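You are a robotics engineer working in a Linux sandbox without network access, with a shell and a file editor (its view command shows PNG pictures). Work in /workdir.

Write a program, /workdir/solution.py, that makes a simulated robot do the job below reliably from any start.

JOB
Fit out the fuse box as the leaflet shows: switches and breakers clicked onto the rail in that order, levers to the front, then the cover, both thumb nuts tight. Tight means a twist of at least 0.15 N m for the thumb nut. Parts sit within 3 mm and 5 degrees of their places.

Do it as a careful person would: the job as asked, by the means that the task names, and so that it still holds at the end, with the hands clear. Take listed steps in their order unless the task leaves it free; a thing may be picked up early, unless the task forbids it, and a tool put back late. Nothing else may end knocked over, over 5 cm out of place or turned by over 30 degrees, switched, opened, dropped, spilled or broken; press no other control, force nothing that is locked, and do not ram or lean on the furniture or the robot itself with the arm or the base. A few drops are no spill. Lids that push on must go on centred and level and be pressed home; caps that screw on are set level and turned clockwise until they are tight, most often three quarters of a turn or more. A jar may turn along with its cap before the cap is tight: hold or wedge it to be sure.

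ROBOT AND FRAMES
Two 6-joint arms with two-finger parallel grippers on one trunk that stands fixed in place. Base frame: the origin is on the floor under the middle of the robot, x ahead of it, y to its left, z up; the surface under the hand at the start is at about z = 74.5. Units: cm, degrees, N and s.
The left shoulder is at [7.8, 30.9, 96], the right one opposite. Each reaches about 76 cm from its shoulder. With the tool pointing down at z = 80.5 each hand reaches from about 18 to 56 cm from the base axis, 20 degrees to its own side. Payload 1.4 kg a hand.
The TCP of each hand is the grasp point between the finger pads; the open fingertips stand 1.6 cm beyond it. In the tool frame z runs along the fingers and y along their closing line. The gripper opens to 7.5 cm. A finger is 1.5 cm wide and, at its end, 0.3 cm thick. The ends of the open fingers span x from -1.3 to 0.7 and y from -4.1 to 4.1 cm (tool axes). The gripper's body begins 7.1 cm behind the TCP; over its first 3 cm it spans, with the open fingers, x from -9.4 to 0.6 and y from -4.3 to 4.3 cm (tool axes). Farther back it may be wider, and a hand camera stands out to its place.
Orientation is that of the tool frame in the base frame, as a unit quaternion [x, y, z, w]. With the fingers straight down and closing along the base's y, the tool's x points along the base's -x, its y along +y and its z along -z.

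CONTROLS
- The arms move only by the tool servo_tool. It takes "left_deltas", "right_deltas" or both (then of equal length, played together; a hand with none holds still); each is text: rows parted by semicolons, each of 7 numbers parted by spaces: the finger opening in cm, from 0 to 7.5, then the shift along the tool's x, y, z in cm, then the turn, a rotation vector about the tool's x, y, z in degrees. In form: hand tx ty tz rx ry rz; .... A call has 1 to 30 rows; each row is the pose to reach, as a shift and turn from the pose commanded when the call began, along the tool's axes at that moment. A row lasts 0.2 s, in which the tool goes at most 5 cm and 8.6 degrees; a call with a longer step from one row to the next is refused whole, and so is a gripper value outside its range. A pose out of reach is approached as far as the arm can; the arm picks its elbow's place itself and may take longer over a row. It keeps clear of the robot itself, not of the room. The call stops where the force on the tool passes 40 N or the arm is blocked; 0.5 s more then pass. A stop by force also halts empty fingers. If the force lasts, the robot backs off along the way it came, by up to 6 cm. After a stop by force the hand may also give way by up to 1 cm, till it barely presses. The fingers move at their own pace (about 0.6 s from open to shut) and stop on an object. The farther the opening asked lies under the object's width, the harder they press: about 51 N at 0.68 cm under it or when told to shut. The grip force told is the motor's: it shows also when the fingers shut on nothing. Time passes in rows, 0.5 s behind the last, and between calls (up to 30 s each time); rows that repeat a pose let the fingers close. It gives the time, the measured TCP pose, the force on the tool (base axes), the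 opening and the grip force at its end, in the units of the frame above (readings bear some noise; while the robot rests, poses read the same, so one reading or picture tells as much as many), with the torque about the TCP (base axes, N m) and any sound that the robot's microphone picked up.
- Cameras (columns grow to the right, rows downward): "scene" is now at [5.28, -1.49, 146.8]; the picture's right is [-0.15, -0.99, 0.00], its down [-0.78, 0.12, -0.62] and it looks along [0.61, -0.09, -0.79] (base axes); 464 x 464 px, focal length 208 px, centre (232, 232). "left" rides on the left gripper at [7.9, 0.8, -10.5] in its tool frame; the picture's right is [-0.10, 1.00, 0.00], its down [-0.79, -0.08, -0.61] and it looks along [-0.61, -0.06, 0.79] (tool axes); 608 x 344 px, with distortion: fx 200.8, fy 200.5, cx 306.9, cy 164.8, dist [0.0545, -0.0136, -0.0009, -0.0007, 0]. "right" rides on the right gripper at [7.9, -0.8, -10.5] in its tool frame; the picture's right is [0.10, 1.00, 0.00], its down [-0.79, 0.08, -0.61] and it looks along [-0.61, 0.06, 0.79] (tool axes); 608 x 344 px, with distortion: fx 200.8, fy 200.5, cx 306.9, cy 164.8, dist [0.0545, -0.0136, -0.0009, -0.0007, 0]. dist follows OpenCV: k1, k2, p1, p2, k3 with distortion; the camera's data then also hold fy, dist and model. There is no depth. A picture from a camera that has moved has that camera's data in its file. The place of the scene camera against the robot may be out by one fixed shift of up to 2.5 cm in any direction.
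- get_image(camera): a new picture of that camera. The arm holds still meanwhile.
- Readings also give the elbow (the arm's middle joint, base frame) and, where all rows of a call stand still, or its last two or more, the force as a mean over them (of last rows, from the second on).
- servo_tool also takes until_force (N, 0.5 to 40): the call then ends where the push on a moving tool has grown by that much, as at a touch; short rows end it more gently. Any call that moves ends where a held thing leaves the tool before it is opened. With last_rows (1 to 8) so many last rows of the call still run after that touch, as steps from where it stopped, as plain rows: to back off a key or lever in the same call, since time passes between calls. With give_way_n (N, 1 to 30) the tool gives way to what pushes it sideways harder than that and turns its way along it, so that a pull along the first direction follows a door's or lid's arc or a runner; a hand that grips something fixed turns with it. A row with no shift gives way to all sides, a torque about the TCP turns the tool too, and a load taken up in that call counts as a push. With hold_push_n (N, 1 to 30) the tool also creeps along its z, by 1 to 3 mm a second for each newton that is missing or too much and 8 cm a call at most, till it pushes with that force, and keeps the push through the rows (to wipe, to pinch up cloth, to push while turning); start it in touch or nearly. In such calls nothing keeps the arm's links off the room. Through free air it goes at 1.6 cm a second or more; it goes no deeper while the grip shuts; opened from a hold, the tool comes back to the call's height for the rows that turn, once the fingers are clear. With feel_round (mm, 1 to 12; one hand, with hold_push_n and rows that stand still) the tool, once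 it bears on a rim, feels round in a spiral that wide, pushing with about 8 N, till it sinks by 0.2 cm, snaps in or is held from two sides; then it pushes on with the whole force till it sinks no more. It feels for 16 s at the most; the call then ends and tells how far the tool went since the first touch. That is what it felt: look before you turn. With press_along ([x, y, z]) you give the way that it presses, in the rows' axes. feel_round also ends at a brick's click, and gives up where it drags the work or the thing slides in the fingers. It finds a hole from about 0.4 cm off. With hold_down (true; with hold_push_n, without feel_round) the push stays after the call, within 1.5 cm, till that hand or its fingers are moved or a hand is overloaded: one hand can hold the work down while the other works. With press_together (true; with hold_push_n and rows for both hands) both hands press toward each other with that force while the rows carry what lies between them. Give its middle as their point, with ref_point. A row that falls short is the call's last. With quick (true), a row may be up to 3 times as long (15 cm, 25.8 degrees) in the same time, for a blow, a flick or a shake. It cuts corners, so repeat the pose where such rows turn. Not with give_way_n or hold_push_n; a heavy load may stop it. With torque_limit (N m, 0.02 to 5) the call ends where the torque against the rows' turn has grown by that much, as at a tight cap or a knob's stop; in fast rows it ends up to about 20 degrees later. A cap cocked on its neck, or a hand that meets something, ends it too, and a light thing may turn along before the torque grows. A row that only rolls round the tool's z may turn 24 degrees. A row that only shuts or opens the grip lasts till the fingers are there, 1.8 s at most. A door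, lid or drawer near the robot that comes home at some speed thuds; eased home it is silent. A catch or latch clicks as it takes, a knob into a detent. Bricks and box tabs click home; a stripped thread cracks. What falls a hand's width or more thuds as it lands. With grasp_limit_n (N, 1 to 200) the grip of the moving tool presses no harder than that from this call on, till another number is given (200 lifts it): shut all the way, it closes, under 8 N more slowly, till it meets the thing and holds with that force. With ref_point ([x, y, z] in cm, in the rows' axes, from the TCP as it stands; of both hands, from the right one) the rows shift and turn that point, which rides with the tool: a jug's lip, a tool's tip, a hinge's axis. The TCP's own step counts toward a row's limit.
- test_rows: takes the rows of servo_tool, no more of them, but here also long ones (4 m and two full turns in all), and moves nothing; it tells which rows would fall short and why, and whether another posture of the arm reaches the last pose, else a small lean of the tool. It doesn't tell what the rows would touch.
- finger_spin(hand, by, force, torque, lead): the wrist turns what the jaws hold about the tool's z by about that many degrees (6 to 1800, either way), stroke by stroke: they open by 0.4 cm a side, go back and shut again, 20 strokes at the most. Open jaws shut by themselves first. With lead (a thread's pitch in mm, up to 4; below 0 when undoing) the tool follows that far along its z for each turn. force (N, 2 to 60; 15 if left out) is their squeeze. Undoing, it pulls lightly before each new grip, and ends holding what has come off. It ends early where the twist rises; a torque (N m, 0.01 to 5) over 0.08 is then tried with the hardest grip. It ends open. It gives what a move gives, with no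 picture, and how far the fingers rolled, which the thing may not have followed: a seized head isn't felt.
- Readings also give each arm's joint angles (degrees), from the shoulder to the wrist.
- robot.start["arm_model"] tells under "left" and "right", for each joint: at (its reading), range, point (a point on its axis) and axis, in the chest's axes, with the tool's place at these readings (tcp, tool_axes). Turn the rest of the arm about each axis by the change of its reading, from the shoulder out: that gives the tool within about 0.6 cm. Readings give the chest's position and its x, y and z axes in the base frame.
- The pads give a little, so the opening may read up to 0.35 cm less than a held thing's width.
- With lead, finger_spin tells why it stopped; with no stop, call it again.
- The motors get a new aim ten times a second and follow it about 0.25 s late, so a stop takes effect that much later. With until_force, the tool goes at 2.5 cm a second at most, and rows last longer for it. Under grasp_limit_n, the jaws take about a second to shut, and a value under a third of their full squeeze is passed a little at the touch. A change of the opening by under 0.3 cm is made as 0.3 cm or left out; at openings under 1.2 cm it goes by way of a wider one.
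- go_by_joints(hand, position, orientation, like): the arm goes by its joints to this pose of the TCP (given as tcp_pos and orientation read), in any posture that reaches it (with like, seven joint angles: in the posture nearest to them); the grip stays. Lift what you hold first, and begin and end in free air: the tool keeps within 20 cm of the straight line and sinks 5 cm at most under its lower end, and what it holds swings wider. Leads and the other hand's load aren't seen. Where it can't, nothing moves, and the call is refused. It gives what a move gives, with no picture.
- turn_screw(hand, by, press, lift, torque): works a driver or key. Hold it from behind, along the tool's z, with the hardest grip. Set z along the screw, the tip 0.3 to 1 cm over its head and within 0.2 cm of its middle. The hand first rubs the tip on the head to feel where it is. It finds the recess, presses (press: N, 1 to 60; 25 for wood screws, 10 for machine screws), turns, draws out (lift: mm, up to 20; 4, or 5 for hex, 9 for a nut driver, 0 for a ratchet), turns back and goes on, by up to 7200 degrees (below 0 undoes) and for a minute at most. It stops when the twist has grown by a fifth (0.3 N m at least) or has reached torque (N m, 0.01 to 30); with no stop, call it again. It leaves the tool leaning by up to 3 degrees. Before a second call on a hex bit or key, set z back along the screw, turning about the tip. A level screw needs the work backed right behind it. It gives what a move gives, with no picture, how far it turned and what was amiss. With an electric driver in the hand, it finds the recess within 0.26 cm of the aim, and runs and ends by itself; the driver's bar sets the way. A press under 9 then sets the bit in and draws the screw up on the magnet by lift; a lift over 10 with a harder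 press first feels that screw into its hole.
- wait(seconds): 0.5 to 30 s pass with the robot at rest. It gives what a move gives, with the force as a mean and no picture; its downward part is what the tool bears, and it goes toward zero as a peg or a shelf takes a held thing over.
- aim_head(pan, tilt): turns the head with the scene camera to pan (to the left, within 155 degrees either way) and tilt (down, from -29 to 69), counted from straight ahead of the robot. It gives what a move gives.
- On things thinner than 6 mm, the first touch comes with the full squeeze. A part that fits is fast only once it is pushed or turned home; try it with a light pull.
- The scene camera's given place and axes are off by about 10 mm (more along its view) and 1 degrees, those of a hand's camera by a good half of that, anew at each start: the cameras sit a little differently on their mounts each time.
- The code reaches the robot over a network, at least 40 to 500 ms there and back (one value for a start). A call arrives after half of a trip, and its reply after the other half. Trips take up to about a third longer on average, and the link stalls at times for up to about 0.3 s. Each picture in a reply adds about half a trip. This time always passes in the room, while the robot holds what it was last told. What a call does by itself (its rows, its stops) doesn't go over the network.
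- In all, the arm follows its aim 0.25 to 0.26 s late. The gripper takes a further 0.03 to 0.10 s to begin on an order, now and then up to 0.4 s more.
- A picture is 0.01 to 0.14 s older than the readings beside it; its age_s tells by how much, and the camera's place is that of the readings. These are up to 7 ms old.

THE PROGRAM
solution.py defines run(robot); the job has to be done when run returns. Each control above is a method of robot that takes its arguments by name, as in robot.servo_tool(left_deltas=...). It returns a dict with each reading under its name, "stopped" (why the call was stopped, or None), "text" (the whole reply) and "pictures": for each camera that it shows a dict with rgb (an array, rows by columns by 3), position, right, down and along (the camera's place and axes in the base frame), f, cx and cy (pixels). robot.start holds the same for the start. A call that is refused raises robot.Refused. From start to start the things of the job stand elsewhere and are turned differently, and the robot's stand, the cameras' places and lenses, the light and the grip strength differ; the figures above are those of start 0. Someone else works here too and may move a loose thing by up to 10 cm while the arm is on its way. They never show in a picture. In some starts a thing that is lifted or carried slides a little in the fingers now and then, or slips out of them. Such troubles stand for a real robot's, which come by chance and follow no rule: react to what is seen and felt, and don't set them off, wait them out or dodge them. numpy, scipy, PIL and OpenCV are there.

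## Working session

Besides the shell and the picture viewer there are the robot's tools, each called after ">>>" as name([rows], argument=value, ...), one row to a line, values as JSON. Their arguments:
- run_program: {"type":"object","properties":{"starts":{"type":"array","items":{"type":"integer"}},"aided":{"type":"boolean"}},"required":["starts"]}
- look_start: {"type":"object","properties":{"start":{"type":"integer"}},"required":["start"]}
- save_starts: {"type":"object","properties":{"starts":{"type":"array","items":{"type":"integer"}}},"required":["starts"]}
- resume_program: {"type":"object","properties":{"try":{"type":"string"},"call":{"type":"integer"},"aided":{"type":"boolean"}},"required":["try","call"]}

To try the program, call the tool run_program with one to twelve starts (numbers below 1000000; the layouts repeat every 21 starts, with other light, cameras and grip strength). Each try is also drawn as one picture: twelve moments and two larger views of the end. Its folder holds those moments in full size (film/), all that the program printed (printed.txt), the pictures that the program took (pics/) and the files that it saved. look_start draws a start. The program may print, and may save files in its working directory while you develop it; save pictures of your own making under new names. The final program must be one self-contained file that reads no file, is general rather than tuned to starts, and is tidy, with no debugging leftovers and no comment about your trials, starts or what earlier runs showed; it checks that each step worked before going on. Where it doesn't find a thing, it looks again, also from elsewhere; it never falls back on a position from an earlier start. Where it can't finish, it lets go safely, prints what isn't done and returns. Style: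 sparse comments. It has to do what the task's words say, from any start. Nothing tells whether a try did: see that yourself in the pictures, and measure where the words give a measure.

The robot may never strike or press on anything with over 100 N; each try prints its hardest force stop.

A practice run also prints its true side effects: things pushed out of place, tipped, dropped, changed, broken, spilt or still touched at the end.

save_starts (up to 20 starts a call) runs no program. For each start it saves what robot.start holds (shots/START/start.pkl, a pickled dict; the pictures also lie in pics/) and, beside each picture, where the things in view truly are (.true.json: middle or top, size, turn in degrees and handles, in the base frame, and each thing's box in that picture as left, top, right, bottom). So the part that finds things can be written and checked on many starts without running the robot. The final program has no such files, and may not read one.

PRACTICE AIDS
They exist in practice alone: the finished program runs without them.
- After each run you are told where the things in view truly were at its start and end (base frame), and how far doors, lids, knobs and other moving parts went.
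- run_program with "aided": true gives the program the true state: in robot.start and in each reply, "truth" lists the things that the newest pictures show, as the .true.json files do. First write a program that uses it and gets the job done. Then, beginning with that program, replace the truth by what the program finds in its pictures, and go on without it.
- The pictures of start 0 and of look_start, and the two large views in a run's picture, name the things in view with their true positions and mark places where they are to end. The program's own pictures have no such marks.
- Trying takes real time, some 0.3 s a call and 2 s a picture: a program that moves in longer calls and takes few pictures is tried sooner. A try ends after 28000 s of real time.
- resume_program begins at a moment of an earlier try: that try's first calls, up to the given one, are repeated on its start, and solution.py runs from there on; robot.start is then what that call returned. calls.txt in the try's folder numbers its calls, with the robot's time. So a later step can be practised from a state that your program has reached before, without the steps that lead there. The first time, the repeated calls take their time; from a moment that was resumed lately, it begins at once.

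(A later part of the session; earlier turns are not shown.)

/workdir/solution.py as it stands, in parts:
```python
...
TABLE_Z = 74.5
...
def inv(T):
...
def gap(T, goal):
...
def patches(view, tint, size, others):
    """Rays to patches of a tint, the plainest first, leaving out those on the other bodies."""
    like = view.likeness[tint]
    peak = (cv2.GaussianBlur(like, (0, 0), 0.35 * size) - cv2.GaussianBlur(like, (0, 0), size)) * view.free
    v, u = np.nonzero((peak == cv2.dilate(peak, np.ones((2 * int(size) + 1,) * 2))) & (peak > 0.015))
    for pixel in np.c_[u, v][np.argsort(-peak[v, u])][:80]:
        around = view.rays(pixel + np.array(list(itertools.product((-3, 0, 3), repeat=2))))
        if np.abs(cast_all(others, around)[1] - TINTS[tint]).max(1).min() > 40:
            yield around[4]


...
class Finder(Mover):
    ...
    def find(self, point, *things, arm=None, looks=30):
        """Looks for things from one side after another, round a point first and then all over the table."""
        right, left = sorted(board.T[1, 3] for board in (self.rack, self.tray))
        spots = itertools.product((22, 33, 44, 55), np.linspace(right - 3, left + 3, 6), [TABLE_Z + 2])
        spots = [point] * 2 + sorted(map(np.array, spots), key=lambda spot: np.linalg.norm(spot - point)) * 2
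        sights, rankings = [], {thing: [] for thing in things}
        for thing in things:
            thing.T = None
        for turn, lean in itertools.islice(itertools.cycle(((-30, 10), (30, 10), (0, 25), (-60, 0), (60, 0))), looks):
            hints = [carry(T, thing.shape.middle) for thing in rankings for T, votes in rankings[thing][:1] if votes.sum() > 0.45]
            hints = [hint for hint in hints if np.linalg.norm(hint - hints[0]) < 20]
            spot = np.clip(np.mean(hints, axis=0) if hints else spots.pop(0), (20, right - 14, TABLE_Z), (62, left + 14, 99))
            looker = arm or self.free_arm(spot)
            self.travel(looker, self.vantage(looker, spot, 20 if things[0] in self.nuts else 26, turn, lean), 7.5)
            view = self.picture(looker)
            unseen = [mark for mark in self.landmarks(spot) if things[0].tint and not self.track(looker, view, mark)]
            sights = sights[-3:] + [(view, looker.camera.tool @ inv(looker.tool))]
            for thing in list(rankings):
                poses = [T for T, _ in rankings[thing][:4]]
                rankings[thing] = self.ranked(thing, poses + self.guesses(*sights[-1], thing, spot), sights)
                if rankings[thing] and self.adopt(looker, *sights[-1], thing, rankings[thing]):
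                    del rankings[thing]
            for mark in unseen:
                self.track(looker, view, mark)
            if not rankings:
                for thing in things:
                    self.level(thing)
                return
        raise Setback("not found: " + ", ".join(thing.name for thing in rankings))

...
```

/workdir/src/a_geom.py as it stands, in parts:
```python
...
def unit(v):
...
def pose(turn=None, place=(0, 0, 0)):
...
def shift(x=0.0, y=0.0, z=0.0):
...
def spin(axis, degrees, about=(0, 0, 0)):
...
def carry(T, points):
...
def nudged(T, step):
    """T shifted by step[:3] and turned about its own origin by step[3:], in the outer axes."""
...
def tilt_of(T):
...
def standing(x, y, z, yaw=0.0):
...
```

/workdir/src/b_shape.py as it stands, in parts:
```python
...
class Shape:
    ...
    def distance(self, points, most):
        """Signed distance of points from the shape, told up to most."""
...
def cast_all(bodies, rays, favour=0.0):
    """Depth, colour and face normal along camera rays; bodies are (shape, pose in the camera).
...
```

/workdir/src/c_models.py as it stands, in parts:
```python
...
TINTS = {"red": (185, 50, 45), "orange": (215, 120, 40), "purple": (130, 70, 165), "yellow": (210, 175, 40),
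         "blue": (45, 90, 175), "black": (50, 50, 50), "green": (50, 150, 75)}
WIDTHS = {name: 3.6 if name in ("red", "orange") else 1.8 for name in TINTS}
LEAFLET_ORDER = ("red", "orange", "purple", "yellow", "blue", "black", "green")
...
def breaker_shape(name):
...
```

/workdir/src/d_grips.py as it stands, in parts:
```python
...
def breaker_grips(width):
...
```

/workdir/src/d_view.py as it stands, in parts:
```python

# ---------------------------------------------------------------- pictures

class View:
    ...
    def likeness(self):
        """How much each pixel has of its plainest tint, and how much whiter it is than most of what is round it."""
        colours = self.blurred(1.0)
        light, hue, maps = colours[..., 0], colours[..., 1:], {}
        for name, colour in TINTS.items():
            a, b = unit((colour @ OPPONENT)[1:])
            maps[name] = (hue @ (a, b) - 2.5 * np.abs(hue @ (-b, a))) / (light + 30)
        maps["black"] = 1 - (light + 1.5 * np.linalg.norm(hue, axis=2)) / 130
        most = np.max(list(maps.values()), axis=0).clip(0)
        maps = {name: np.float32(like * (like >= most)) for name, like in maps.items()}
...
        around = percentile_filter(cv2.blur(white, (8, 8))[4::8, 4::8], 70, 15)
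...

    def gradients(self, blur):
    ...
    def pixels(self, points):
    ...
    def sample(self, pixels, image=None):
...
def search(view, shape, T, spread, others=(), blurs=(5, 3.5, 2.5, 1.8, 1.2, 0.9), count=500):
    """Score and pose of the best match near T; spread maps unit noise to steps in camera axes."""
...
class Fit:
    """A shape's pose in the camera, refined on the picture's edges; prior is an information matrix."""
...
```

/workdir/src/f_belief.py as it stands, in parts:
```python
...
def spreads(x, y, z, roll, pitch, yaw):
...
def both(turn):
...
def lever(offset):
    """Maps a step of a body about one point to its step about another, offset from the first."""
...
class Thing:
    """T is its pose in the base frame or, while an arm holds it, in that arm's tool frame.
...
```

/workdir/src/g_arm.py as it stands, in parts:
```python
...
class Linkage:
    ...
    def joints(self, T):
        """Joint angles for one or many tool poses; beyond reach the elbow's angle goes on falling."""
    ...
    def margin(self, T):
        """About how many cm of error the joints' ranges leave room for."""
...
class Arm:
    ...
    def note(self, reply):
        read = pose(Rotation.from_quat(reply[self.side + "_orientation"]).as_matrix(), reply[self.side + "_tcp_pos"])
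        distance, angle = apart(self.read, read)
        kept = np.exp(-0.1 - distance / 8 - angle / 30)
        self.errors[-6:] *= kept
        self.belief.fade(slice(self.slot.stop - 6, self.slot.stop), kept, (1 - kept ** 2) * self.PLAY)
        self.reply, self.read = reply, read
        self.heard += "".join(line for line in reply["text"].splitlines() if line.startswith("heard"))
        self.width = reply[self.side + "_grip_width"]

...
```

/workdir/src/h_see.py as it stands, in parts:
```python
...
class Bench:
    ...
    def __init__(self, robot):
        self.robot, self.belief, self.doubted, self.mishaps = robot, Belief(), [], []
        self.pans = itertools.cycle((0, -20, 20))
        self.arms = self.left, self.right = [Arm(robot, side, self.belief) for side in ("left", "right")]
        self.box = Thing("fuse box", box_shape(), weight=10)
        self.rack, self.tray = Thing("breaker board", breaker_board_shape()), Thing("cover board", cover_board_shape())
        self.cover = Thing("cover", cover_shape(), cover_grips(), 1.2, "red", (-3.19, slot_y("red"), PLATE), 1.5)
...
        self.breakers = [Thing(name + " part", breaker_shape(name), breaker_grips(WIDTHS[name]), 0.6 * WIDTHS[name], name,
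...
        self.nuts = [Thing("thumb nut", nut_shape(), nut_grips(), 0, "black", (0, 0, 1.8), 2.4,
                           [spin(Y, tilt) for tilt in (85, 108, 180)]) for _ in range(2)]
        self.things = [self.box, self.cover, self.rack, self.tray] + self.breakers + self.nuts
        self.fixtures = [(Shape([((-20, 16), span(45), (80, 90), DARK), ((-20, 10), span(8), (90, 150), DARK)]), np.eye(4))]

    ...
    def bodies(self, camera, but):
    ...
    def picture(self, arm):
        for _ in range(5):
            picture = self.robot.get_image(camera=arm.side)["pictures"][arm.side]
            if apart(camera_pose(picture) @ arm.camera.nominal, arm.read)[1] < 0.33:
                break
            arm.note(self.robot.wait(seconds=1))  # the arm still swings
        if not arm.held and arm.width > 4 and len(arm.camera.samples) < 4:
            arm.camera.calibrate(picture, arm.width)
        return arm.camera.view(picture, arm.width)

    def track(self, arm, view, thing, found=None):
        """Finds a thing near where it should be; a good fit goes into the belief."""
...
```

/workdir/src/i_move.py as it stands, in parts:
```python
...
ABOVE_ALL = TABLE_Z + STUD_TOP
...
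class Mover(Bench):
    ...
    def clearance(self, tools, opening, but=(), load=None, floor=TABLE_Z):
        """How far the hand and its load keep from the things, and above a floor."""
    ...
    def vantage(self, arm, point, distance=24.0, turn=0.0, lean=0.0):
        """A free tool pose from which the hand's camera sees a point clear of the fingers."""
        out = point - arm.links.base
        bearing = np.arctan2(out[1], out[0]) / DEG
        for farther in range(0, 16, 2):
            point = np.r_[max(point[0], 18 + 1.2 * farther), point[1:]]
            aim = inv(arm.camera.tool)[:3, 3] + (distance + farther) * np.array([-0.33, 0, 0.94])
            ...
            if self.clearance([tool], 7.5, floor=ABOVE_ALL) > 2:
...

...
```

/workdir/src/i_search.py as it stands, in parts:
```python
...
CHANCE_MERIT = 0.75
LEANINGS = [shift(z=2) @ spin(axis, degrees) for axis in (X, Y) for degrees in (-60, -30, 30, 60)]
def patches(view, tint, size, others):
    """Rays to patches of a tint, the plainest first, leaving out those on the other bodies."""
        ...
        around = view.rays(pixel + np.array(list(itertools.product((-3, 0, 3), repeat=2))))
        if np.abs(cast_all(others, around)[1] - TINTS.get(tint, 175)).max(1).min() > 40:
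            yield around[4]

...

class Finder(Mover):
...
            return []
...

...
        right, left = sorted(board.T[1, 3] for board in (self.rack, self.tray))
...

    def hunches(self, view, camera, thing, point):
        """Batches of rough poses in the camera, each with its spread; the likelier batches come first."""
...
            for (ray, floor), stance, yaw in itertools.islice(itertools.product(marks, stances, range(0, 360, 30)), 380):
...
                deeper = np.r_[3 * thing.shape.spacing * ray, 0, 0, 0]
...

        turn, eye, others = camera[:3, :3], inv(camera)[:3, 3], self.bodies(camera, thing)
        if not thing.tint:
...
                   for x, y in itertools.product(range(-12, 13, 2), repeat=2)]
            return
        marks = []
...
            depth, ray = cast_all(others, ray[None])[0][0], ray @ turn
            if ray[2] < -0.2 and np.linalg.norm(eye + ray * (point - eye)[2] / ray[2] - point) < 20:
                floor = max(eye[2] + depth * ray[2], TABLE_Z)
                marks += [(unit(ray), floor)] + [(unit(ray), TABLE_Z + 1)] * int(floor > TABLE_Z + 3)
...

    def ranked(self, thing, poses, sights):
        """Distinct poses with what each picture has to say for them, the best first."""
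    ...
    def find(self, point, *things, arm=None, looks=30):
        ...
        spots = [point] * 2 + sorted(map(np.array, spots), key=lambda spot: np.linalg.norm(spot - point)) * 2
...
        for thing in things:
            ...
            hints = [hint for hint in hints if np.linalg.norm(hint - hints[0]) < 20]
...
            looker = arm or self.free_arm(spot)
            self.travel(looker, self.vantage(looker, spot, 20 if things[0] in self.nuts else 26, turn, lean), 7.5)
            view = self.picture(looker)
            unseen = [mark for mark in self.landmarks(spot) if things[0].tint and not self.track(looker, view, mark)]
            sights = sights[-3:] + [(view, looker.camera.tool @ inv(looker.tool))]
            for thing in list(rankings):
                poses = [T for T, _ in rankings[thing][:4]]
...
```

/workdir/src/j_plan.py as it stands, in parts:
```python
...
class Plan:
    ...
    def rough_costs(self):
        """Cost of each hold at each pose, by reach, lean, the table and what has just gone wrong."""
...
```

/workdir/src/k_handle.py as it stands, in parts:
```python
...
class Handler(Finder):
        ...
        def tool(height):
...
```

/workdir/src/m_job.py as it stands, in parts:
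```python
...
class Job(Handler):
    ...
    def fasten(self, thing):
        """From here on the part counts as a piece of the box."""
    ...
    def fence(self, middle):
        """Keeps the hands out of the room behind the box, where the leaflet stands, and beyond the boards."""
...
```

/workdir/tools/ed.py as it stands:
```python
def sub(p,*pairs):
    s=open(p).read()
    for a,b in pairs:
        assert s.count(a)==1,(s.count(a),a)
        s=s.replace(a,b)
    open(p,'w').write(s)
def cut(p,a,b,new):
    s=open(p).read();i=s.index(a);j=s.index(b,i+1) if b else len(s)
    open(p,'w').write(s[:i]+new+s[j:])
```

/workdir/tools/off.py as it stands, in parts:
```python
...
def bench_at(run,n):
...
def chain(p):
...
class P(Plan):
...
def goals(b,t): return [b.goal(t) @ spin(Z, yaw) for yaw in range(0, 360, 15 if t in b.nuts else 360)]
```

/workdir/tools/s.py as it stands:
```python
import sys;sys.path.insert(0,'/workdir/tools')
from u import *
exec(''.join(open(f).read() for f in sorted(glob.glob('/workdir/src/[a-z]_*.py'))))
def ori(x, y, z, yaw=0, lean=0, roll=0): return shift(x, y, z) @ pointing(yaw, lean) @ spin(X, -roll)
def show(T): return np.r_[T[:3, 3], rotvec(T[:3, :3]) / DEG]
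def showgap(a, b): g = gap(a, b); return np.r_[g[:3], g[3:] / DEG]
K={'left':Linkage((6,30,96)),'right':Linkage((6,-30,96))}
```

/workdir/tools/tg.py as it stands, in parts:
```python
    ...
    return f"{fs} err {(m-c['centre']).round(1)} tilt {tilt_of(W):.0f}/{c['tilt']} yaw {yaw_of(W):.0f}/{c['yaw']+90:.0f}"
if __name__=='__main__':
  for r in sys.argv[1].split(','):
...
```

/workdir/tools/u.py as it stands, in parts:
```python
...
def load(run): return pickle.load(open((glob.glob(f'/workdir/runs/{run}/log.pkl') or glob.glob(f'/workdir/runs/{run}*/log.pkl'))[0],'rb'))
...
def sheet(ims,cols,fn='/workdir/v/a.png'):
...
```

View /workdir/v/a.png

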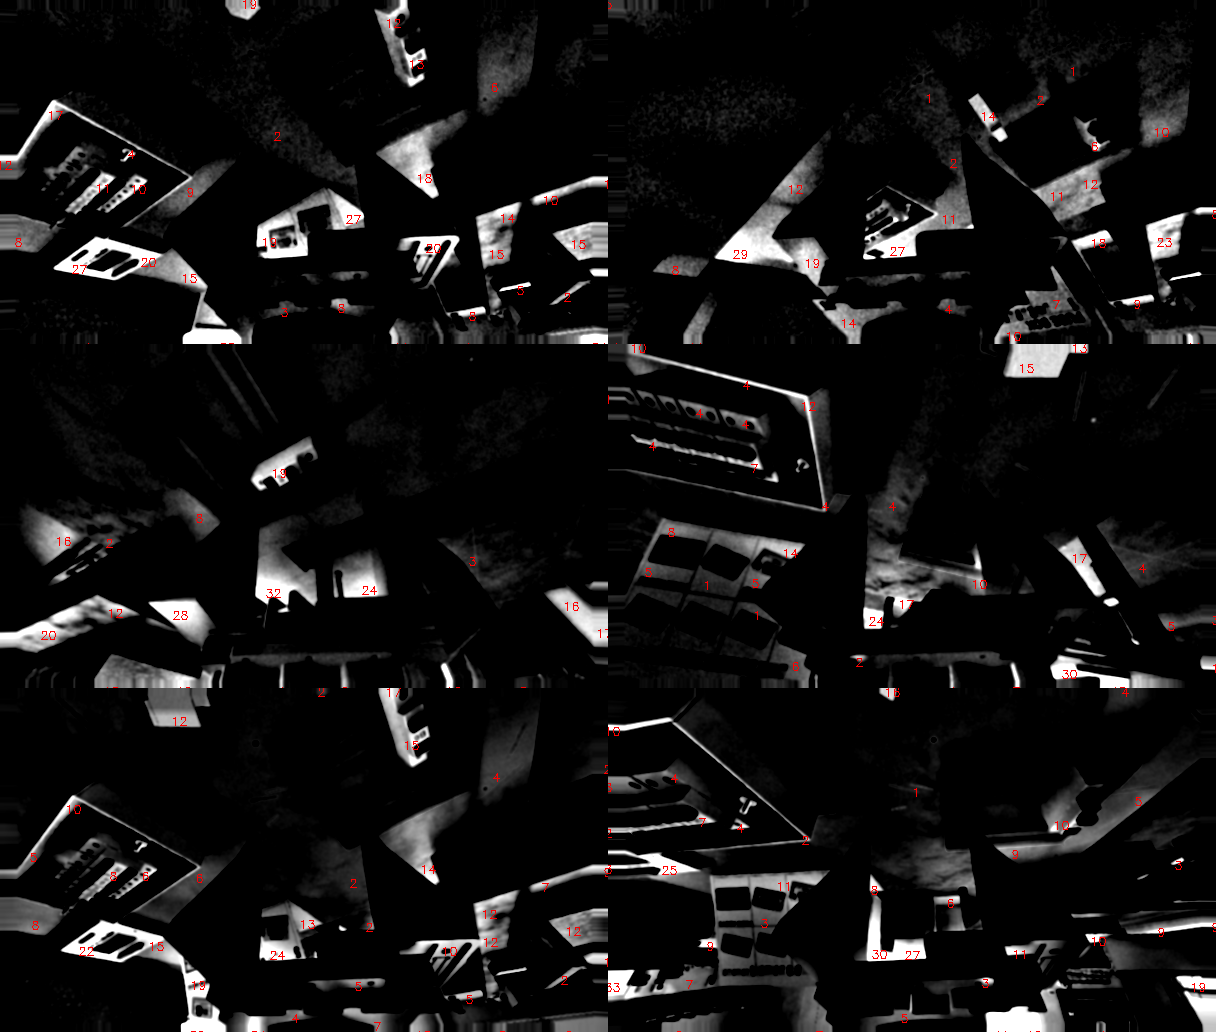

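```bash
cd /workdir; python3 - <<'E'
exec(open('tools/ed.py').read())
sub('src/d_view.py',('''        white = (light - 1.5 * np.linalg.norm(hue, axis=2)) / 130
        around = percentile_filter(cv2.blur(white, (8, 8))[4::8, 4::8], 70, 15)
        return {**maps, "white": np.maximum(white - cv2.resize(around, white.shape[::-1]), 0)}
''','''        white = np.where(self.free, light - 1.5 * np.linalg.norm(hue, axis=2), 140) / 130
        around = percentile_filter(cv2.blur(white, (8, 8))[4::8, 4::8], 70, 15)
        return {**maps, "white": np.maximum(white - cv2.resize(around, white.shape[::-1]) - 0.08, 0)}
'''))
sub('src/h_see.py',('''        self.breakers = [Thing(name + " part", breaker_shape(name), breaker_grips(WIDTHS[name]), 0.6 * WIDTHS[name], name,
                               (-1.1, 0, 6.9), turns=[spin(axis, 90) for axis in (X, -X, Y, -Y)]) for name in LEAFLET_ORDER]
''','''        fallen = [spin(axis, 90) for axis in (X, -X, Y, -Y)] + [spin(Y, 165)]
        self.breakers = [Thing(name + " part", breaker_shape(name), breaker_grips(WIDTHS[name]), 0.6 * WIDTHS[name], name,
                               (-1.1, 0, 6.9), turns=fallen) for name in LEAFLET_ORDER]
'''))
cut('src/i_search.py','class Finder(Mover):','    def ranked','''class Finder(Mover):
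    def leads(self, view, camera, thing):
        """Places of white blobs on the table that no known thing accounts for."""
        if thing not in self.breakers:
            return []
        eye, others, places = inv(camera)[:3, 3], self.bodies(camera, thing), []
        for ray in patches(view, "white", view.f / 10, others):
            ray = ray @ camera[:3, :3]
            place = eye + ray * (TABLE_Z + 2.5 - eye[2]) / min(ray[2], -0.01)
            if ray[2] < -0.5 and np.abs(self.on_table(place) - place).max() < 4:
                places.append(place)
        return places

    def on_table(self, point):
        right, left = sorted(board.T[1, 3] for board in (self.rack, self.tray))
        return np.clip(point, (20, right - 14, TABLE_Z), (62, left + 14, np.inf))

    def hunches(self, view, camera, thing, point):
        """Batches of rough poses in the camera, each with its spread; the likelier batches come first."""
        def batch(marks, stances, anchor, vague):
            spread = np.sqrt(spreads(vague, vague, 0.1, 7, 7, 10))
            for (ray, floor), stance, yaw in itertools.islice(itertools.product(marks, stances, range(0, 360, 30)), 380):
                height = floor + carry(stance, anchor)[2]
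                T = standing(*eye + ray * (height - eye[2]) / ray[2], yaw) @ pose(stance[:3, :3]) @ shift(*-anchor)
                deeper = np.r_[3 * thing.shape.spacing * ray, 0, 0, 0]
                yield camera @ T, both(turn) @ lever(-T[:3, :3] @ anchor) @ np.c_[spread, deeper]

        turn, eye, others = camera[:3, :3], inv(camera)[:3, 3], self.bodies(camera, thing)
        if not thing.tint:
            yield [(camera @ shift(point[0] + x, point[1] + y, TABLE_Z), both(turn) @ np.sqrt(spreads(1.5, 1.5, 1.5, 6, 6, 8)))
                   for x, y in itertools.product(range(-12, 13, 2), repeat=2)]
            return
        marks = []
        for ray in patches(view, thing.tint, thing.patch * view.f / np.linalg.norm(point - eye), others):
            depth, ray = cast_all(others, ray[None])[0][0], ray @ turn
            if ray[2] < -0.2 and np.linalg.norm(eye + ray * (point - eye)[2] / ray[2] - point) < 20:
                floor = max(eye[2] + depth * ray[2], TABLE_Z)
                marks += [(unit(ray), floor)] + [(unit(ray), TABLE_Z + 1)] * int(floor > TABLE_Z + 3)
        for stances in (thing.stances[:1], thing.stances[1:5], LEANINGS):
            yield batch(marks, stances, thing.mark, 0.15 * thing.patch + 0.15)
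        blobs = [(unit(lead - eye), TABLE_Z) for lead in self.leads(view, camera, thing) if np.linalg.norm(lead - point) < 15]
        yield batch(blobs[:2], thing.stances, thing.shape.middle, 0.7)

    def weighed(self, view, camera, thing, T, hunch, spread):
        """The fit near T, with little merit if the tint is wrong, and none if the thing would be inside another."""
        others = self.bodies(camera, thing)
        _, T = search(view, thing.shape, T, 0.4 * spread, others, (2.5, 1.8, 1.2, 0.9), 60)
        fit = Fit(view, thing.shape, T, others, np.linalg.inv(spread @ spread.T), hunch)
        fit.merit *= np.exp(-fit.surprise / 120)
        if thing.tint:
            points = carry(fit.T, [thing.mark] + [thing.shape.middle] * (thing in self.breakers))
            fit.merit *= min(shape.distance(carry(inv(at), points), 1).min() for shape, at in others) > 0.15
            hidden = cast_all([(thing.shape, fit.T)], unit(points[:1]))[0] < np.linalg.norm(points[0]) - 2.5
            fit.merit *= 1 if hidden or view.sample(view.pixels(points[:1]), view.likeness[thing.tint]) > 0.05 else 0.4
        return fit

    def guesses(self, view, camera, thing, point):
        """The likeliest poses of a thing that lies somewhere round a point."""
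        fits = []
        for batch, enough in zip(self.hunches(view, camera, thing, point), (1 if thing in self.nuts else 0.74, 0.7, 0.7, 0)):
            rough = [(*search(view, thing.shape, T, spread, (), (4, 2.5, 2.1), 45), T, spread) for T, spread in batch]
            rough.sort(key=lambda found: -found[0])
            fits += [self.weighed(view, camera, thing, *found[1:]) for found in rough[:30 if thing.tint else 8]]
            fits = sorted((fit for fit in fits if fit.merit > CHANCE_MERIT), key=lambda fit: -fit.merit)
            if fits and fits[0].quality > enough:
                break
        return [inv(camera) @ fit.T for fit in fits]

''')
sub('src/i_search.py',('cast_all(others, around)[1] - TINTS[tint])','cast_all(others, around)[1] - TINTS.get(tint, 175))'),
('''            spot = np.clip(np.mean(hints, axis=0) if hints else spots.pop(0), (20, right - 14, TABLE_Z), (62, left + 14, 99))
''','''            fresh = [lead for lead in leads if (np.linalg.norm(np.array(visited) - lead, axis=1) < 6).sum() < 2]
            spot = self.on_table(np.mean(hints, axis=0) if hints else (fresh or spots).pop(0))
            visited.append(spot)
'''),
('''        sights, rankings = [], {thing: [] for thing in things}''','''        sights, leads, visited, rankings = [], [], [], {thing: [] for thing in things}'''),
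('''                self.track(looker, view, mark)
            if not rankings:''','''                self.track(looker, view, mark)
            leads = self.leads(*sights[-1], *things) if len(things) == 1 else []
            if not rankings:'''))
E
cat > tools/refind.py <<'E'
exec(open('/workdir/tools/off.py').read())
def replay(run,n0,n1,name,nfast,verbose=True):
    b,d=bench_at(run,n0);L=d['log']
    for t in b.breakers[:nfast]: b.fasten(t)
    t=next(t for t in b.things if t.name.startswith(name));t.T=None
    true=[x for e in L[:n1] for x in e['r'].get('truth') or [] if x['name'].startswith(name)][-1];print(run,true['centre'],true['tilt'])
    sights,rank=[],[]
    for n in range(n0,n1):
        e=L[n-1]
        if e['tag']!='get_image' or e['kw']['camera']=='scene': continue
        side=e['kw']['camera'];arm=getattr(b,side);rd=next(x['r'] for x in L[:n][::-1] if 'clock' in x['r'] and side+'_tcp_pos' in x['r']);arm.note(rd)
        ref=next(x for x in L[:n][::-1] if 'mount' in x and x['kw'].get('camera')==side)
        arm.camera.tool=ref['mount'];tool=nudged(arm.read,gap(ref['read'],ref['tool'])) if ref is e else arm.read@inv(ref['read'])@ref['tool']
        for nm,T in ref['world']:
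            if nm!=t.name and 'nut' not in nm: next(x for x in b.things if x.name==nm).T=T
        view=arm.camera.view(e['r']['pictures'][side],7.5);cam=arm.camera.tool@inv(tool)
        eye=inv(cam)[:3,3];ray=tool[:3,:3]@(-.33,0,.94);spot=eye+ray*(76.5-eye[2])/ray[2]
        leads=b.leads(view,cam,t);out=f'{n} spot {spot.round()[:2]} leads {[tuple(l.round()[:2].tolist()) for l in leads]}'
        if np.linalg.norm(spot[:2]-true['centre'][:2])<13:
            t0=time.time();sights=sights[-3:]+[(view,cam)]
            rank=b.ranked(t,[T for T,_ in rank[:4]]+b.guesses(view,cam,t,spot),sights)
            out+=' '+' '.join(f'{carry(T,t.shape.middle).round(1)} t{tilt_of(T):.0f} {v.round(1)};' for T,v in rank[:2])+' %.0fs'%(time.time()-t0)
        print(out)
if __name__=='__main__': replay(sys.argv[1],int(sys.argv[2]),int(sys.argv[3]),sys.argv[4],int(sys.argv[5]))
E
python3 tools/refind.py 019_start28 412 460 black 5 > /tmp/a & python3 tools/refind.py 019_start27 325 380 black 5; wait; cat /tmp/a
```

```text
019_start27 [19.7, 28.6, 75.4] 90
325 spot [49. 26.] leads [(43.0, 33.0), (28.0, 14.0), (53.0, 46.0)]
327 spot [49. 27.] leads [(33.0, 42.0), (38.0, 29.0), (36.0, 33.0), (35.0, 37.0), (49.0, 3.0), (50.0, -0.0)]
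329 spot [44. 21.] leads [(60.0, 52.0), (38.0, 38.0), (33.0, 15.0), (37.0, 34.0), (36.0, 27.0), (36.0, 31.0)]
331 spot [55. 20.] leads [(51.0, 28.0), (54.0, 29.0), (26.0, 13.0)]
333 spot [44. 37.] leads [(46.0, 27.0), (48.0, 25.0), (22.0, 41.0), (42.0, 47.0), (16.0, 50.0), (27.0, 37.0), (31.0, 35.0)]
335 spot [55. 38.] leads [(47.0, 42.0)]
337 spot [33. 20.] leads [(23.0, 27.0), (28.0, 7.0), (23.0, 46.0), (20.0, 36.0)]
339 spot [33. 37.] leads [(24.0, 28.0), (23.0, 49.0)]
341 spot [44.  3.] leads [(21.0, 9.0), (17.0, -7.0)]
343 spot [55.  3.] leads [(57.0, -12.0), (53.0, -8.0), (48.0, -2.0), (53.0, 13.0), (36.0, 19.0)]
345 spot [22. 21.] leads [(22.0, 28.0), (62.0, 24.0), (19.0, 6.0)] [18.6  7.1 77.9] t161 [0.2]; [18.6  7.2 77.9] t161 [0.]; 9s
347 spot [33.  3.] leads [(57.0, 14.0), (24.0, 4.0), (60.0, 51.0), (24.0, 26.0), (25.0, -8.0), (34.0, -32.0)]
349 spot [22. 37.] leads [(21.0, 28.0), (16.0, 50.0), (24.0, 0.0)]  10s
351 spot [23.  3.] leads [(23.0, -23.0), (52.0, -20.0), (21.0, -12.0)]
354 spot [ 44. -14.] leads [(20.0, -17.0), (27.0, -19.0)]
356 spot [ 55. -14.] leads [(53.0, 9.0), (50.0, -0.0), (51.0, 4.0)]
358 spot [ 33. -14.] leads [(21.0, 27.0), (16.0, -12.0), (19.0, -14.0), (22.0, -16.0), (24.0, -18.0)]
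360 spot [ 23. -14.] leads [(16.0, -24.0), (23.0, 26.0), (22.0, -10.0)]
362 spot [ 44. -31.] leads [(57.0, -12.0), (52.0, -15.0)]
364 spot [ 55. -31.] leads [(24.0, 24.0)]
366 spot [ 33. -32.] leads [(30.0, -18.0)]
368 spot [ 24. -31.] leads [(22.0, 26.0)]
370 spot [ 44. -49.] leads [(33.0, -64.0), (33.0, -60.0)]
372 spot [ 55. -49.] leads []
374 spot [ 33. -49.] leads []
376 spot [ 23. -48.] leads [(26.0, -34.0)]
379 spot [44. 21.] leads [(38.0, 11.0), (32.0, 46.0), (30.0, 36.0), (47.0, 31.0), (34.0, 24.0), (33.0, 27.0)]
019_start28 [33.0, 31.0, 77.8] 165
412 spot [49. 31.] leads [(37.0, 30.0), (62.0, 52.0), (64.0, 43.0)]
414 spot [48. 31.] leads []
416 spot [49. 31.] leads []
418 spot [44. 25.] leads [(38.0, 33.0), (57.0, 52.0), (33.0, 16.0), (37.0, 43.0)]  9s
420 spot [55. 25.] leads [(50.0, 33.0), (56.0, 35.0), (33.0, 25.0), (26.0, 17.0)]
422 spot [44. 42.] leads [(46.0, 31.0), (50.0, 29.0), (21.0, 44.0), (30.0, 39.0), (65.0, 40.0)]
424 spot [55. 42.] leads [(46.0, 46.0), (61.0, 53.0)]
426 spot [32. 25.] leads [(30.0, 32.0), (29.0, 9.0), (56.0, 25.0), (48.0, 24.0), (18.0, 39.0)]  9s
428 spot [33. 42.] leads [(33.0, 30.0), (42.0, 29.0)]  9s
430 spot [44.  8.] leads [(35.0, 15.0), (20.0, 12.0), (17.0, -4.0), (28.0, 14.0), (24.0, 13.0)]
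432 spot [55.  8.] leads [(37.0, 32.0), (36.0, 15.0), (53.0, -4.0), (49.0, 1.0), (56.0, -7.0), (53.0, 16.0), (59.0, -10.0), (35.0, 23.0)]
434 spot [25. 24.] leads [(33.0, 30.0), (63.0, 31.0), (56.0, 50.0)] [32.4 30.4 77.6] t166 [-0.2  0.8  0.1  1.1]; 9s
436 spot [33.  8.] leads [(24.0, 5.0), (39.0, 37.0), (25.0, -8.0), (36.0, -30.0)]
438 spot [26. 41.] leads [(34.0, 30.0)] [33.2 30.3 77.8] t166 [0.9 0.1 0.8 0.6]; [31.3 30.5 79.3] t99 [-0.2 -0.2  0.7  0.3]; 9s
440 spot [30. 30.] leads [(32.0, 29.0), (43.0, 48.0)] [32.6 30.4 77.7] t165 [0.1 1.  0.6 0.5]; [31.3 30.5 79.3] t99 [-0.2  0.6  0.4 -0.4]; 9s
442 spot [25.  8.] leads [(23.0, -12.0)]
445 spot [ 44. -10.] leads [(50.0, 29.0)]
447 spot [55. -9.] leads [(36.0, 37.0)]
449 spot [ 33. -10.] leads [(25.0, -14.0), (22.0, -7.0), (16.0, 6.0), (19.0, -0.0), (20.0, -4.0)]
451 spot [ 28. -10.] leads [(18.0, -55.0), (25.0, 9.0)]
453 spot [ 44. -27.] leads []
455 spot [ 55. -27.] leads [(42.0, -34.0), (56.0, -3.0), (52.0, -12.0)]
457 spot [ 33. -27.] leads []
459 spot [ 23. -27.] leads [(33.0, 37.0), (20.0, -9.0), (20.0, -16.0), (20.0, 1.0)]
```

```bash
cd /workdir; cat > /tmp/t4.py <<'E'
exec(open('/workdir/tools/off.py').read())
ims=[]
b,d=bench_at('019_start27',325);d=d['log']
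for n in (327,345,349):
        p=next(iter(d[n-1]['r']['pictures'].values()));v=b.left.camera.view(p,7.5)
        like=v.likeness['white']
        size=20
        pk=(cv2.GaussianBlur(like,(0,0),.35*size)-cv2.GaussianBlur(like,(0,0),size))*v.free
        im=np.repeat(np.clip(like*600,0,255).astype(np.uint8)[...,None],3,2)
        vv,u=np.nonzero((pk==cv2.dilate(pk,np.ones((2*int(size)+1,)*2)))&(pk>0.015))
        for k,(x,y) in enumerate(np.c_[u,vv][np.argsort(-pk[vv,u])]): cv2.putText(im,'%d'%(100*pk[y,x]),(int(x)-4,int(y)+8),0,.4,(255,0,0))
        ims+=[np.clip(v.image,0,255).astype(np.uint8),im]
sheet(ims,2)
E
python3 /tmp/t4.py
```

```text
(no output)
```

View /workdir/v/a.png

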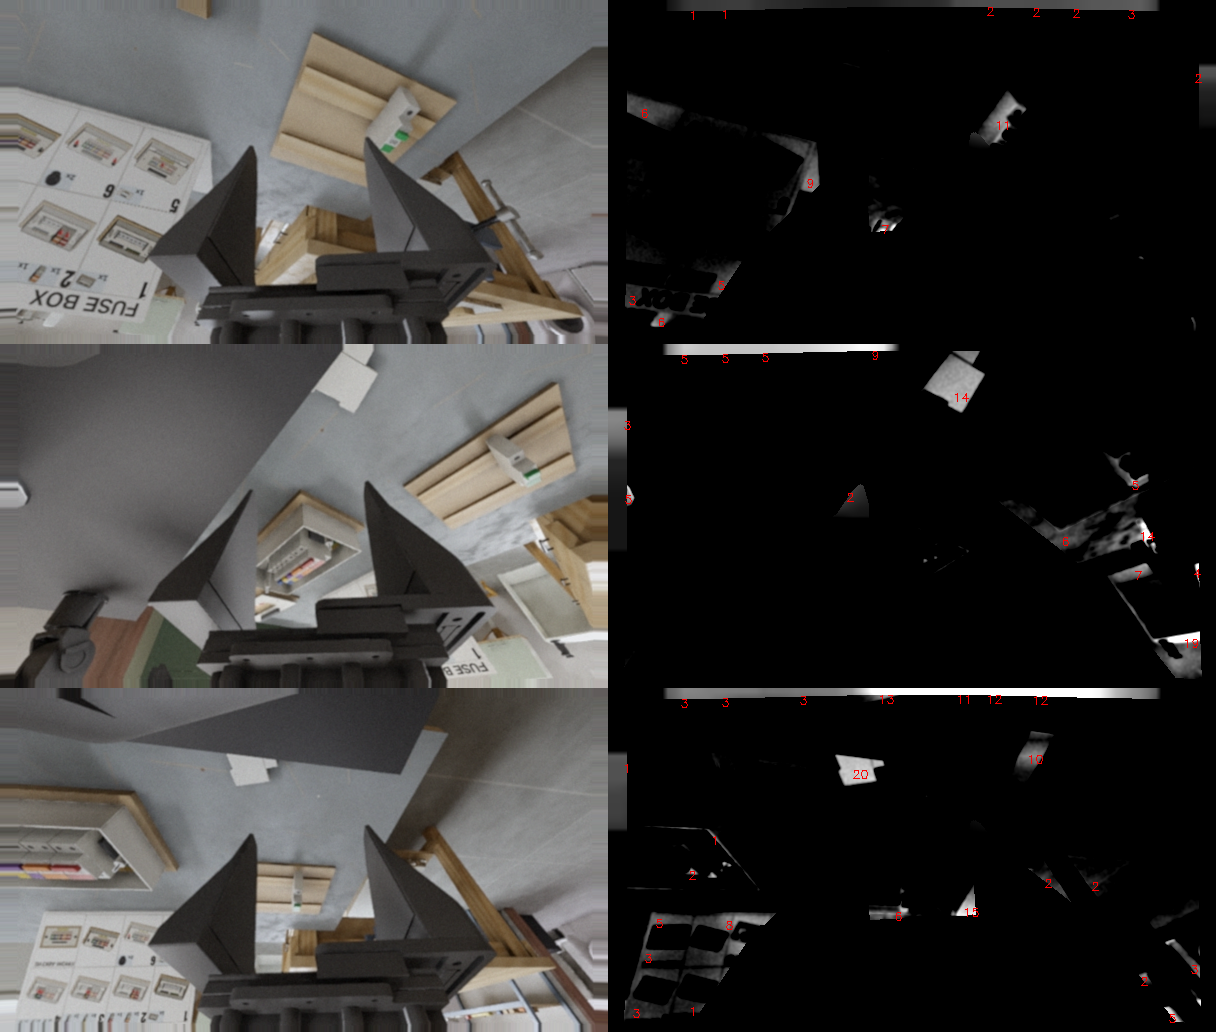

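```bash
cd /workdir; python3 - <<'E'
exec(open('tools/ed.py').read())
sub('src/d_view.py',('white.shape[::-1]) - 0.08, 0)}','white.shape[::-1]) - 0.1, 0) * self.free}'))
sub('src/i_move.py',('''        for farther in range(0, 16, 2):
''','''        # Close to the robot its base would be in the way, so the camera looks from the side.
        turn = np.copysign(np.interp(point[0], (22, 32), (85 + abs(turn) / 4, abs(turn))), turn)
        for farther in range(0, 16, 2):
'''))
E
cat > /tmp/t5.py <<'E'
exec(open('/workdir/tools/off.py').read())
b,d=bench_at('018_start16',303);b.fence(np.array([54,-12.5,74.5]))
print(b.left.links.base)
for pt in ((20,28,76.5),(20,0,76.5),(22,15,76.5),(22,45,76.5),(27,25,76.5)):
    for turn,lean in ((-30, 10), (30, 10), (0, 25), (-60, 0), (60, 0)):
        T=b.vantage(b.left,np.array(pt,float),26,turn,lean);C=b.left.camera.tool@inv(T);p=carry(C,pt)
        print(pt[:2],turn,T[:3,3].round(),'eye',inv(C)[:3,3].round(),'px',(200*p[:2]/p[2]+(307,165)).round(),round(b.left.links.margin(T),1),round(b.clearance([T],7.5,floor=ABOVE_ALL),1),b.left.links.joints(T).round())
E
python3 /tmp/t5.py
```

```text
[ 6.   30.   95.99]
(20, 28) -30 [22. 30. 95.] eye [ 23.  39. 106.] px [284.  99.] 2.2 2.6 [-18. -31. 135.  70.   1. -79.]
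(20, 28) 30 [22. 28. 93.] eye [ 18.  19. 105.] px [338.  89.] 1.5 2.1 [ 10. -34. 141.  65.  -3.  78.]
(20, 28) 0 [23. 27. 95.] eye [ 17.  18. 106.] px [353.  83.] 1.6 2.6 [  7. -33. 137.  65.  -3.  74.]
(20, 28) -60 [24. 30. 95.] eye [ 28.  38. 107.] px [286. 102.] 3.7 2.6 [-15. -21. 129.  72.  -0. -89.]
(20, 28) 60 [24. 27. 93.] eye [ 24.  18. 105.] px [338.  90.] 4.9 2.6 [  6. -19. 132.  67.   0.  90.]
(20, 0) -30 [26.  5. 96.] eye [ 32.  14. 107.] px [284. 121.] 6.1 2.6 [-57.   5. 104.  62.  -1. -67.]
(20, 0) 30 [22.  3. 93.] eye [ 15.  -2. 105.] px [335.  78.] 1.5 2.2 [-50.  -5. 125.  46.  -4. 111.]
(20, 0) 0 [24.  5. 96.] eye [ 15.   3. 108.] px [358.  54.] 5.5 2.5 [-41. -13. 127.  44. -10.  95.]
(20, 0) -60 [25.  2. 95.] eye [ 32.   8. 107.] px [296. 115.] 4.0 2.6 [-63.  17.  92.  71.  -0. -70.]
(20, 0) 60 [22.  7. 93.] eye [ 14.   5. 106.] px [351.  73.] 1.7 2.1 [-40. -24. 144.  32. -12. 110.]
(22, 15) -30 [22. 19. 94.] eye [ 26.  28. 106.] px [300. 102.] 4.5 2.6 [-47. -22. 131.  62.   1. -67.]
(22, 15) 30 [22. 16. 93.] eye [ 16.   9. 105.] px [323.  88.] 4.4 2.4 [-28. -23. 135.  59.  -2.  99.]
(22, 15) 0 [22. 17. 94.] eye [ 14.  12. 106.] px [337.  80.] 1.9 2.6 [-22. -32. 139.  57.  -7.  86.]
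(22, 15) -60 [22. 16. 93.] eye [ 28.  23. 105.] px [313.  94.] 5.6 2.3 [-52. -10. 126.  65.  -0. -69.]
(22, 15) 60 [24. 15. 89.] eye [ 20.   7. 101.] px [318.  90.] 2.3 2.6 [-29.  -9. 134.  56.   0. 108.]
(22, 45) -30 [21. 44. 94.] eye [ 18.  52. 107.] px [297.  86.] 3.5 2.6 [ 28. -26. 134.  63.   2. -99.]
(22, 45) 30 [23. 43. 93.] eye [ 24.  33. 104.] px [323.  92.] 5.7 2.6 [ 50. -17. 131.  57.  -1.  64.]
(22, 45) 0 [23. 40. 94.] eye [ 22.  29. 104.] px [339.  96.] 2.4 2.6 [ 43. -30. 137.  56.   0.  64.]
(22, 45) -60 [23. 45. 95.] eye [ 22.  54. 107.] px [296.  89.] 1.7 2.6 [  32.  -17.  127.   67.    1. -110.]
(22, 45) 60 [23. 46. 91.] eye [ 27.  37. 103.] px [318.  90.] 6.9 2.6 [ 52.  -3. 124.  59.   0.  69.]
(27, 25) -30 [24. 24. 89.] eye [ 20.  34. 100.] px [318.  90.] 5.8 2.2 [-29. -17. 140.  48.   2. -40.]
(27, 25) 30 [27. 25. 89.] eye [ 18.  19. 100.] px [318.  90.] 6.6 2.6 [ -2. -14. 137.  48.  -2.  57.]
(27, 25) 0 [24. 25. 89.] eye [12. 22. 97.] px [318.  90.] 2.3 2.6 [ -3. -31. 149.  41.  -4.  40.]
(27, 25) -60 [25. 24. 89.] eye [ 27.  34. 101.] px [318.  90.] 7.9 2.6 [-27.  -7. 132.  55.  -0. -59.]
(27, 25) 60 [29. 25. 89.] eye [ 25.  17. 101.] px [318.  90.] 8.0 2.6 [ -1.  -3. 128.  55.   0.  75.]
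```

```bash
cd /workdir; cat > /tmp/t6.py <<'E'
exec(open('/workdir/tools/off.py').read())
for run,n,k in (('019_start36',134,1),('019_start26',564,6)):
    b,d=bench_at(run,n);home=np.array(next(t for t in d['start']['truth'] if t['name']=='fuse box')['centre'][:2]+[74.5]);print(home,[(t['name'],t['centre'],t['size']) for t in d['start']['truth'] if 'leaf' in t['name']])
    b.fence(home)
    for t in b.breakers[:k]: b.fasten(t)
    t=b.breakers[k];print(t.middle,t.T[:3,:3].T.round(2).tolist());sk=carry(t.T,t.shape.skin);print(sk.min(0),sk.max(0))
    p=P(b,t,goals(b,t));print(chain(p) if p.ok else p.err)
    rc=p.rough_costs()[0];print(np.isfinite(rc).sum(),np.isfinite(p.costs[0]).sum())
    for h in np.argsort(rc)[:6]:
        if np.isfinite(rc[h]):
            arm,g=p.holds[h];T=t.T@g.T;print(arm.side,g.width,T[:3,3],T[:3,2],round(rc[h],1),round(b.clearance([T],g.width+.8,[t]),2),np.isfinite(p.rough_costs()[2:,h]).sum())
E
python3 /tmp/t6.py; python3 tools/o.py 019_start36 1.6 2 134r 142r
```

```text
Traceback (most recent call last):
  File "/tmp/t6.py", line 3, in <module>
    b,d=bench_at(run,n);home=np.array(next(t for t in d['start']['truth'] if t['name']=='fuse box')['centre'][:2]+[74.5]);print(home,[(t['name'],t['centre'],t['size']) for t in d['start']['truth'] if 'leaf' in t['name']])
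                                      ~~~~^^^^^^^^^^^^^^^^^^^^^^^^^^^^^^^^^^^^^^^^^^^^^^^^^^^^^^^^^
StopIteration
```

View /workdir/v/a.png

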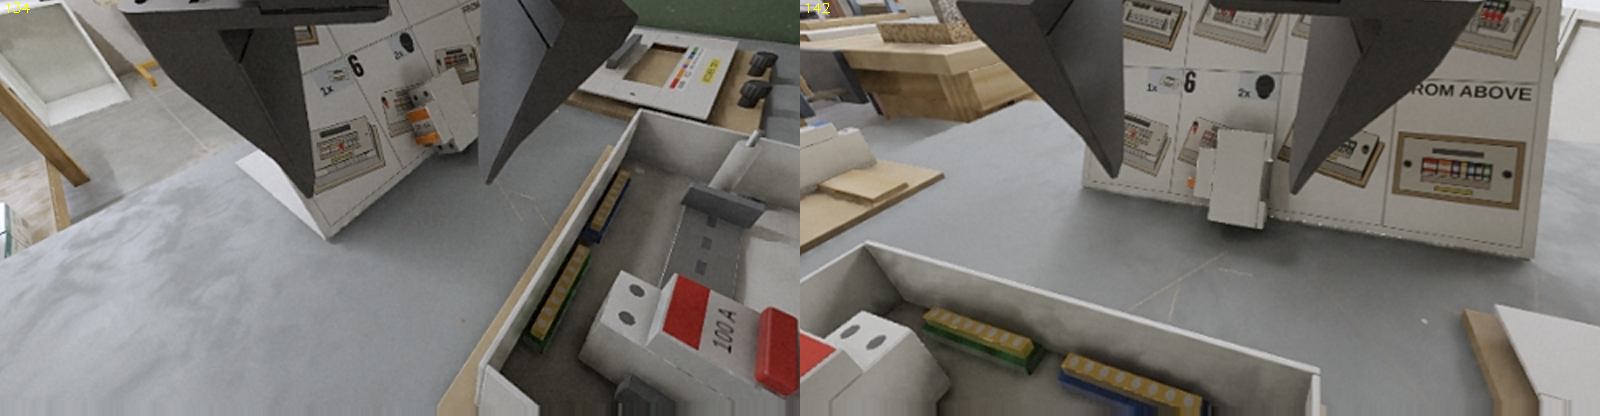

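```bash
cd /workdir; sed -i "s/for t in d\['start'\]\['truth'\] if t\['name'\]=='fuse box'/for e in d['log'] for t in e['r'].get('truth') or [] if t['name']=='fuse box'/; s/print(home,\[.*$/print(home,next((t for e in d['log'] for t in e['r'].get('truth') or [] if 'leaf' in t['name']),0))/" /tmp/t6.py; python3 /tmp/t6.py
```

```text
[49.  -7.5 74.5] {'name': 'fuse box leaflet', 'centre': [72.2, -11.5, 87.8], 'size': [42.0, 19.3, 26.5], 'yaw': -88.0, 'tilt': 0, 'foot_top_z': [74.5, 101.0]}
[62.93 -8.   78.89] [[0.51, 0.02, 0.86], [0.86, -0.01, -0.51], [-0.0, 1.0, -0.02]]
[ 59.34 -11.7   74.46] [66.53 -4.41 83.38]
the orange part can't be gripped where it is
2 0
right 4.82 [64.4  -9.13 81.77] [ 0.86 -0.01 -0.51] 2.3 -2.18 13
right 4.82 [63.45 -9.12 82.33] [ 0.86 -0.01 -0.51] 2.3 -1.23 13
[54.  -7.5 74.5] {'name': 'fuse box leaflet', 'centre': [78.3, -13.3, 87.8], 'size': [42.0, 19.3, 26.5], 'yaw': -93.0, 'tilt': 0, 'foot_top_z': [74.5, 101.0]}
[55.7  15.27 75.23] [[0.8, -0.6, -0.0], [0.0, 0.0, 1.0], [-0.6, -0.8, 0.0]]
[51.68 11.66 74.37] [61.14 20.61 76.08]
the green part can't be gripped where it is
1 0
left 4.5 [54.01 13.02 76.32] [ 0.25  0.34 -0.91] 2.4 -0.73 73
```

```bash
cd /workdir; python3 - <<'E'
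import json,glob,numpy as np
out=[]
for s in range(21):
    ts={}
    for f in glob.glob(f'shots/{s}/**/*.true.json',recursive=True):
        j=json.load(open(f));j=j if isinstance(j,list) else j.get('things',j)
        for t in j: ts[t['name']]=t
    if 'fuse box leaflet' in ts: out.append((np.round(np.subtract(ts['fuse box leaflet']['centre'],ts['fuse box']['centre'])[:2],1).tolist(),ts['fuse box leaflet']['yaw']))
print(out)
E
```

```text
[]
```

```bash
cd /workdir; ls shots/3 shots/3/pics; python3 - <<'E'
import json,glob,numpy as np
f=glob.glob('shots/3/**/*.true.json',recursive=True);print(f);print(open(f[0]).read()[:300] if f else '')
E
```

```text
shots/3:
pics
start.pkl

shots/3/pics:
000_left.json
000_left.png
000_left.true.json
000_right.json
000_right.png
000_right.true.json
000_scene.json
000_scene.png
000_scene.true.json
['shots/3/pics/000_scene.true.json', 'shots/3/pics/000_right.true.json', 'shots/3/pics/000_left.true.json']
{"time_s": 0.0, "things": [{"name": "fuse box cover", "centre": [54.6, -36.5, 77.5], "size": [27.0, 15.0, 1.9], "yaw": -91.0, "tilt": 0, "foot_top_z": [76.6, 78.5], "box": [285, 196, 350, 227]}, {"name": "red main switch", "centre": [58.8, 36.7, 79.3], "size": [3.6, 8.2, 7.3], "yaw": -90.0, "tilt": 
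```

```bash
cd /workdir; python3 - <<'E'
import json,glob,numpy as np
out=[]
for s in range(21):
    ts={}
    for f in glob.glob(f'shots/{s}/**/*.true.json',recursive=True):
        for t in json.load(open(f))['things']: ts[t['name']]=t
    l=[t for n,t in ts.items() if 'leaf' in n];b=[t for n,t in ts.items() if n=='fuse box']
    if s==0: print(list(ts))
    if l and b: out.append((np.round(np.subtract(l[0]['centre'],b[0]['centre'])[:2],1).tolist(),l[0]['yaw']))
print(out)
E
python3 - <<'E'
exec(open('/workdir/tools/u.py').read())
for r in sorted(glob.glob('/workdir/runs/01[6-9]*')):
    try: d=load(r.split('/')[-1])
    except Exception: continue
    g=lambda n: next((t for e in d['log'] for t in e['r'].get('truth') or [] if t['name']==n),None)
    l,b=g('fuse box leaflet'),g('fuse box')
    if l: print(np.round(np.subtract(l['centre'],b['centre'])[:2],1),l['yaw'],end='; ')
E
```

```text
['fuse box cover', 'red main switch', 'orange safety switch', 'purple breaker', 'yellow breaker', 'blue breaker', 'black breaker', 'green breaker', 'thumb nut', 'fuse box', 'breaker board', 'vice handle']
[]
[23.1  0.7] -88.0; [26.1 -2.9] -80.0; [24.3 -5.8] -93.0; [24.6 -1.9] -91.0; [23.1  0.7] -88.0; [22.8  3.7] -97.0; [24.4  1.3] -83.0; [23.6 -6. ] -90.0; [24.8  8.5] -86.0; [24.6 -1.9] -91.0; [25.8 -1.8] -86.0; [24.8  3. ] -78.0; [25.4 11.3] -89.0; [24.  -2.9] -91.0; [23.1  0.7] -88.0; [23.7 13.4] -93.0; [24.3 -5.8] -93.0; [23.3  4.3] -86.0; [25.2  9. ] -84.0; [24.6 13.6] -91.0; [24.2  9.8] -86.0; [23.2 -4. ] -88.0; 
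```

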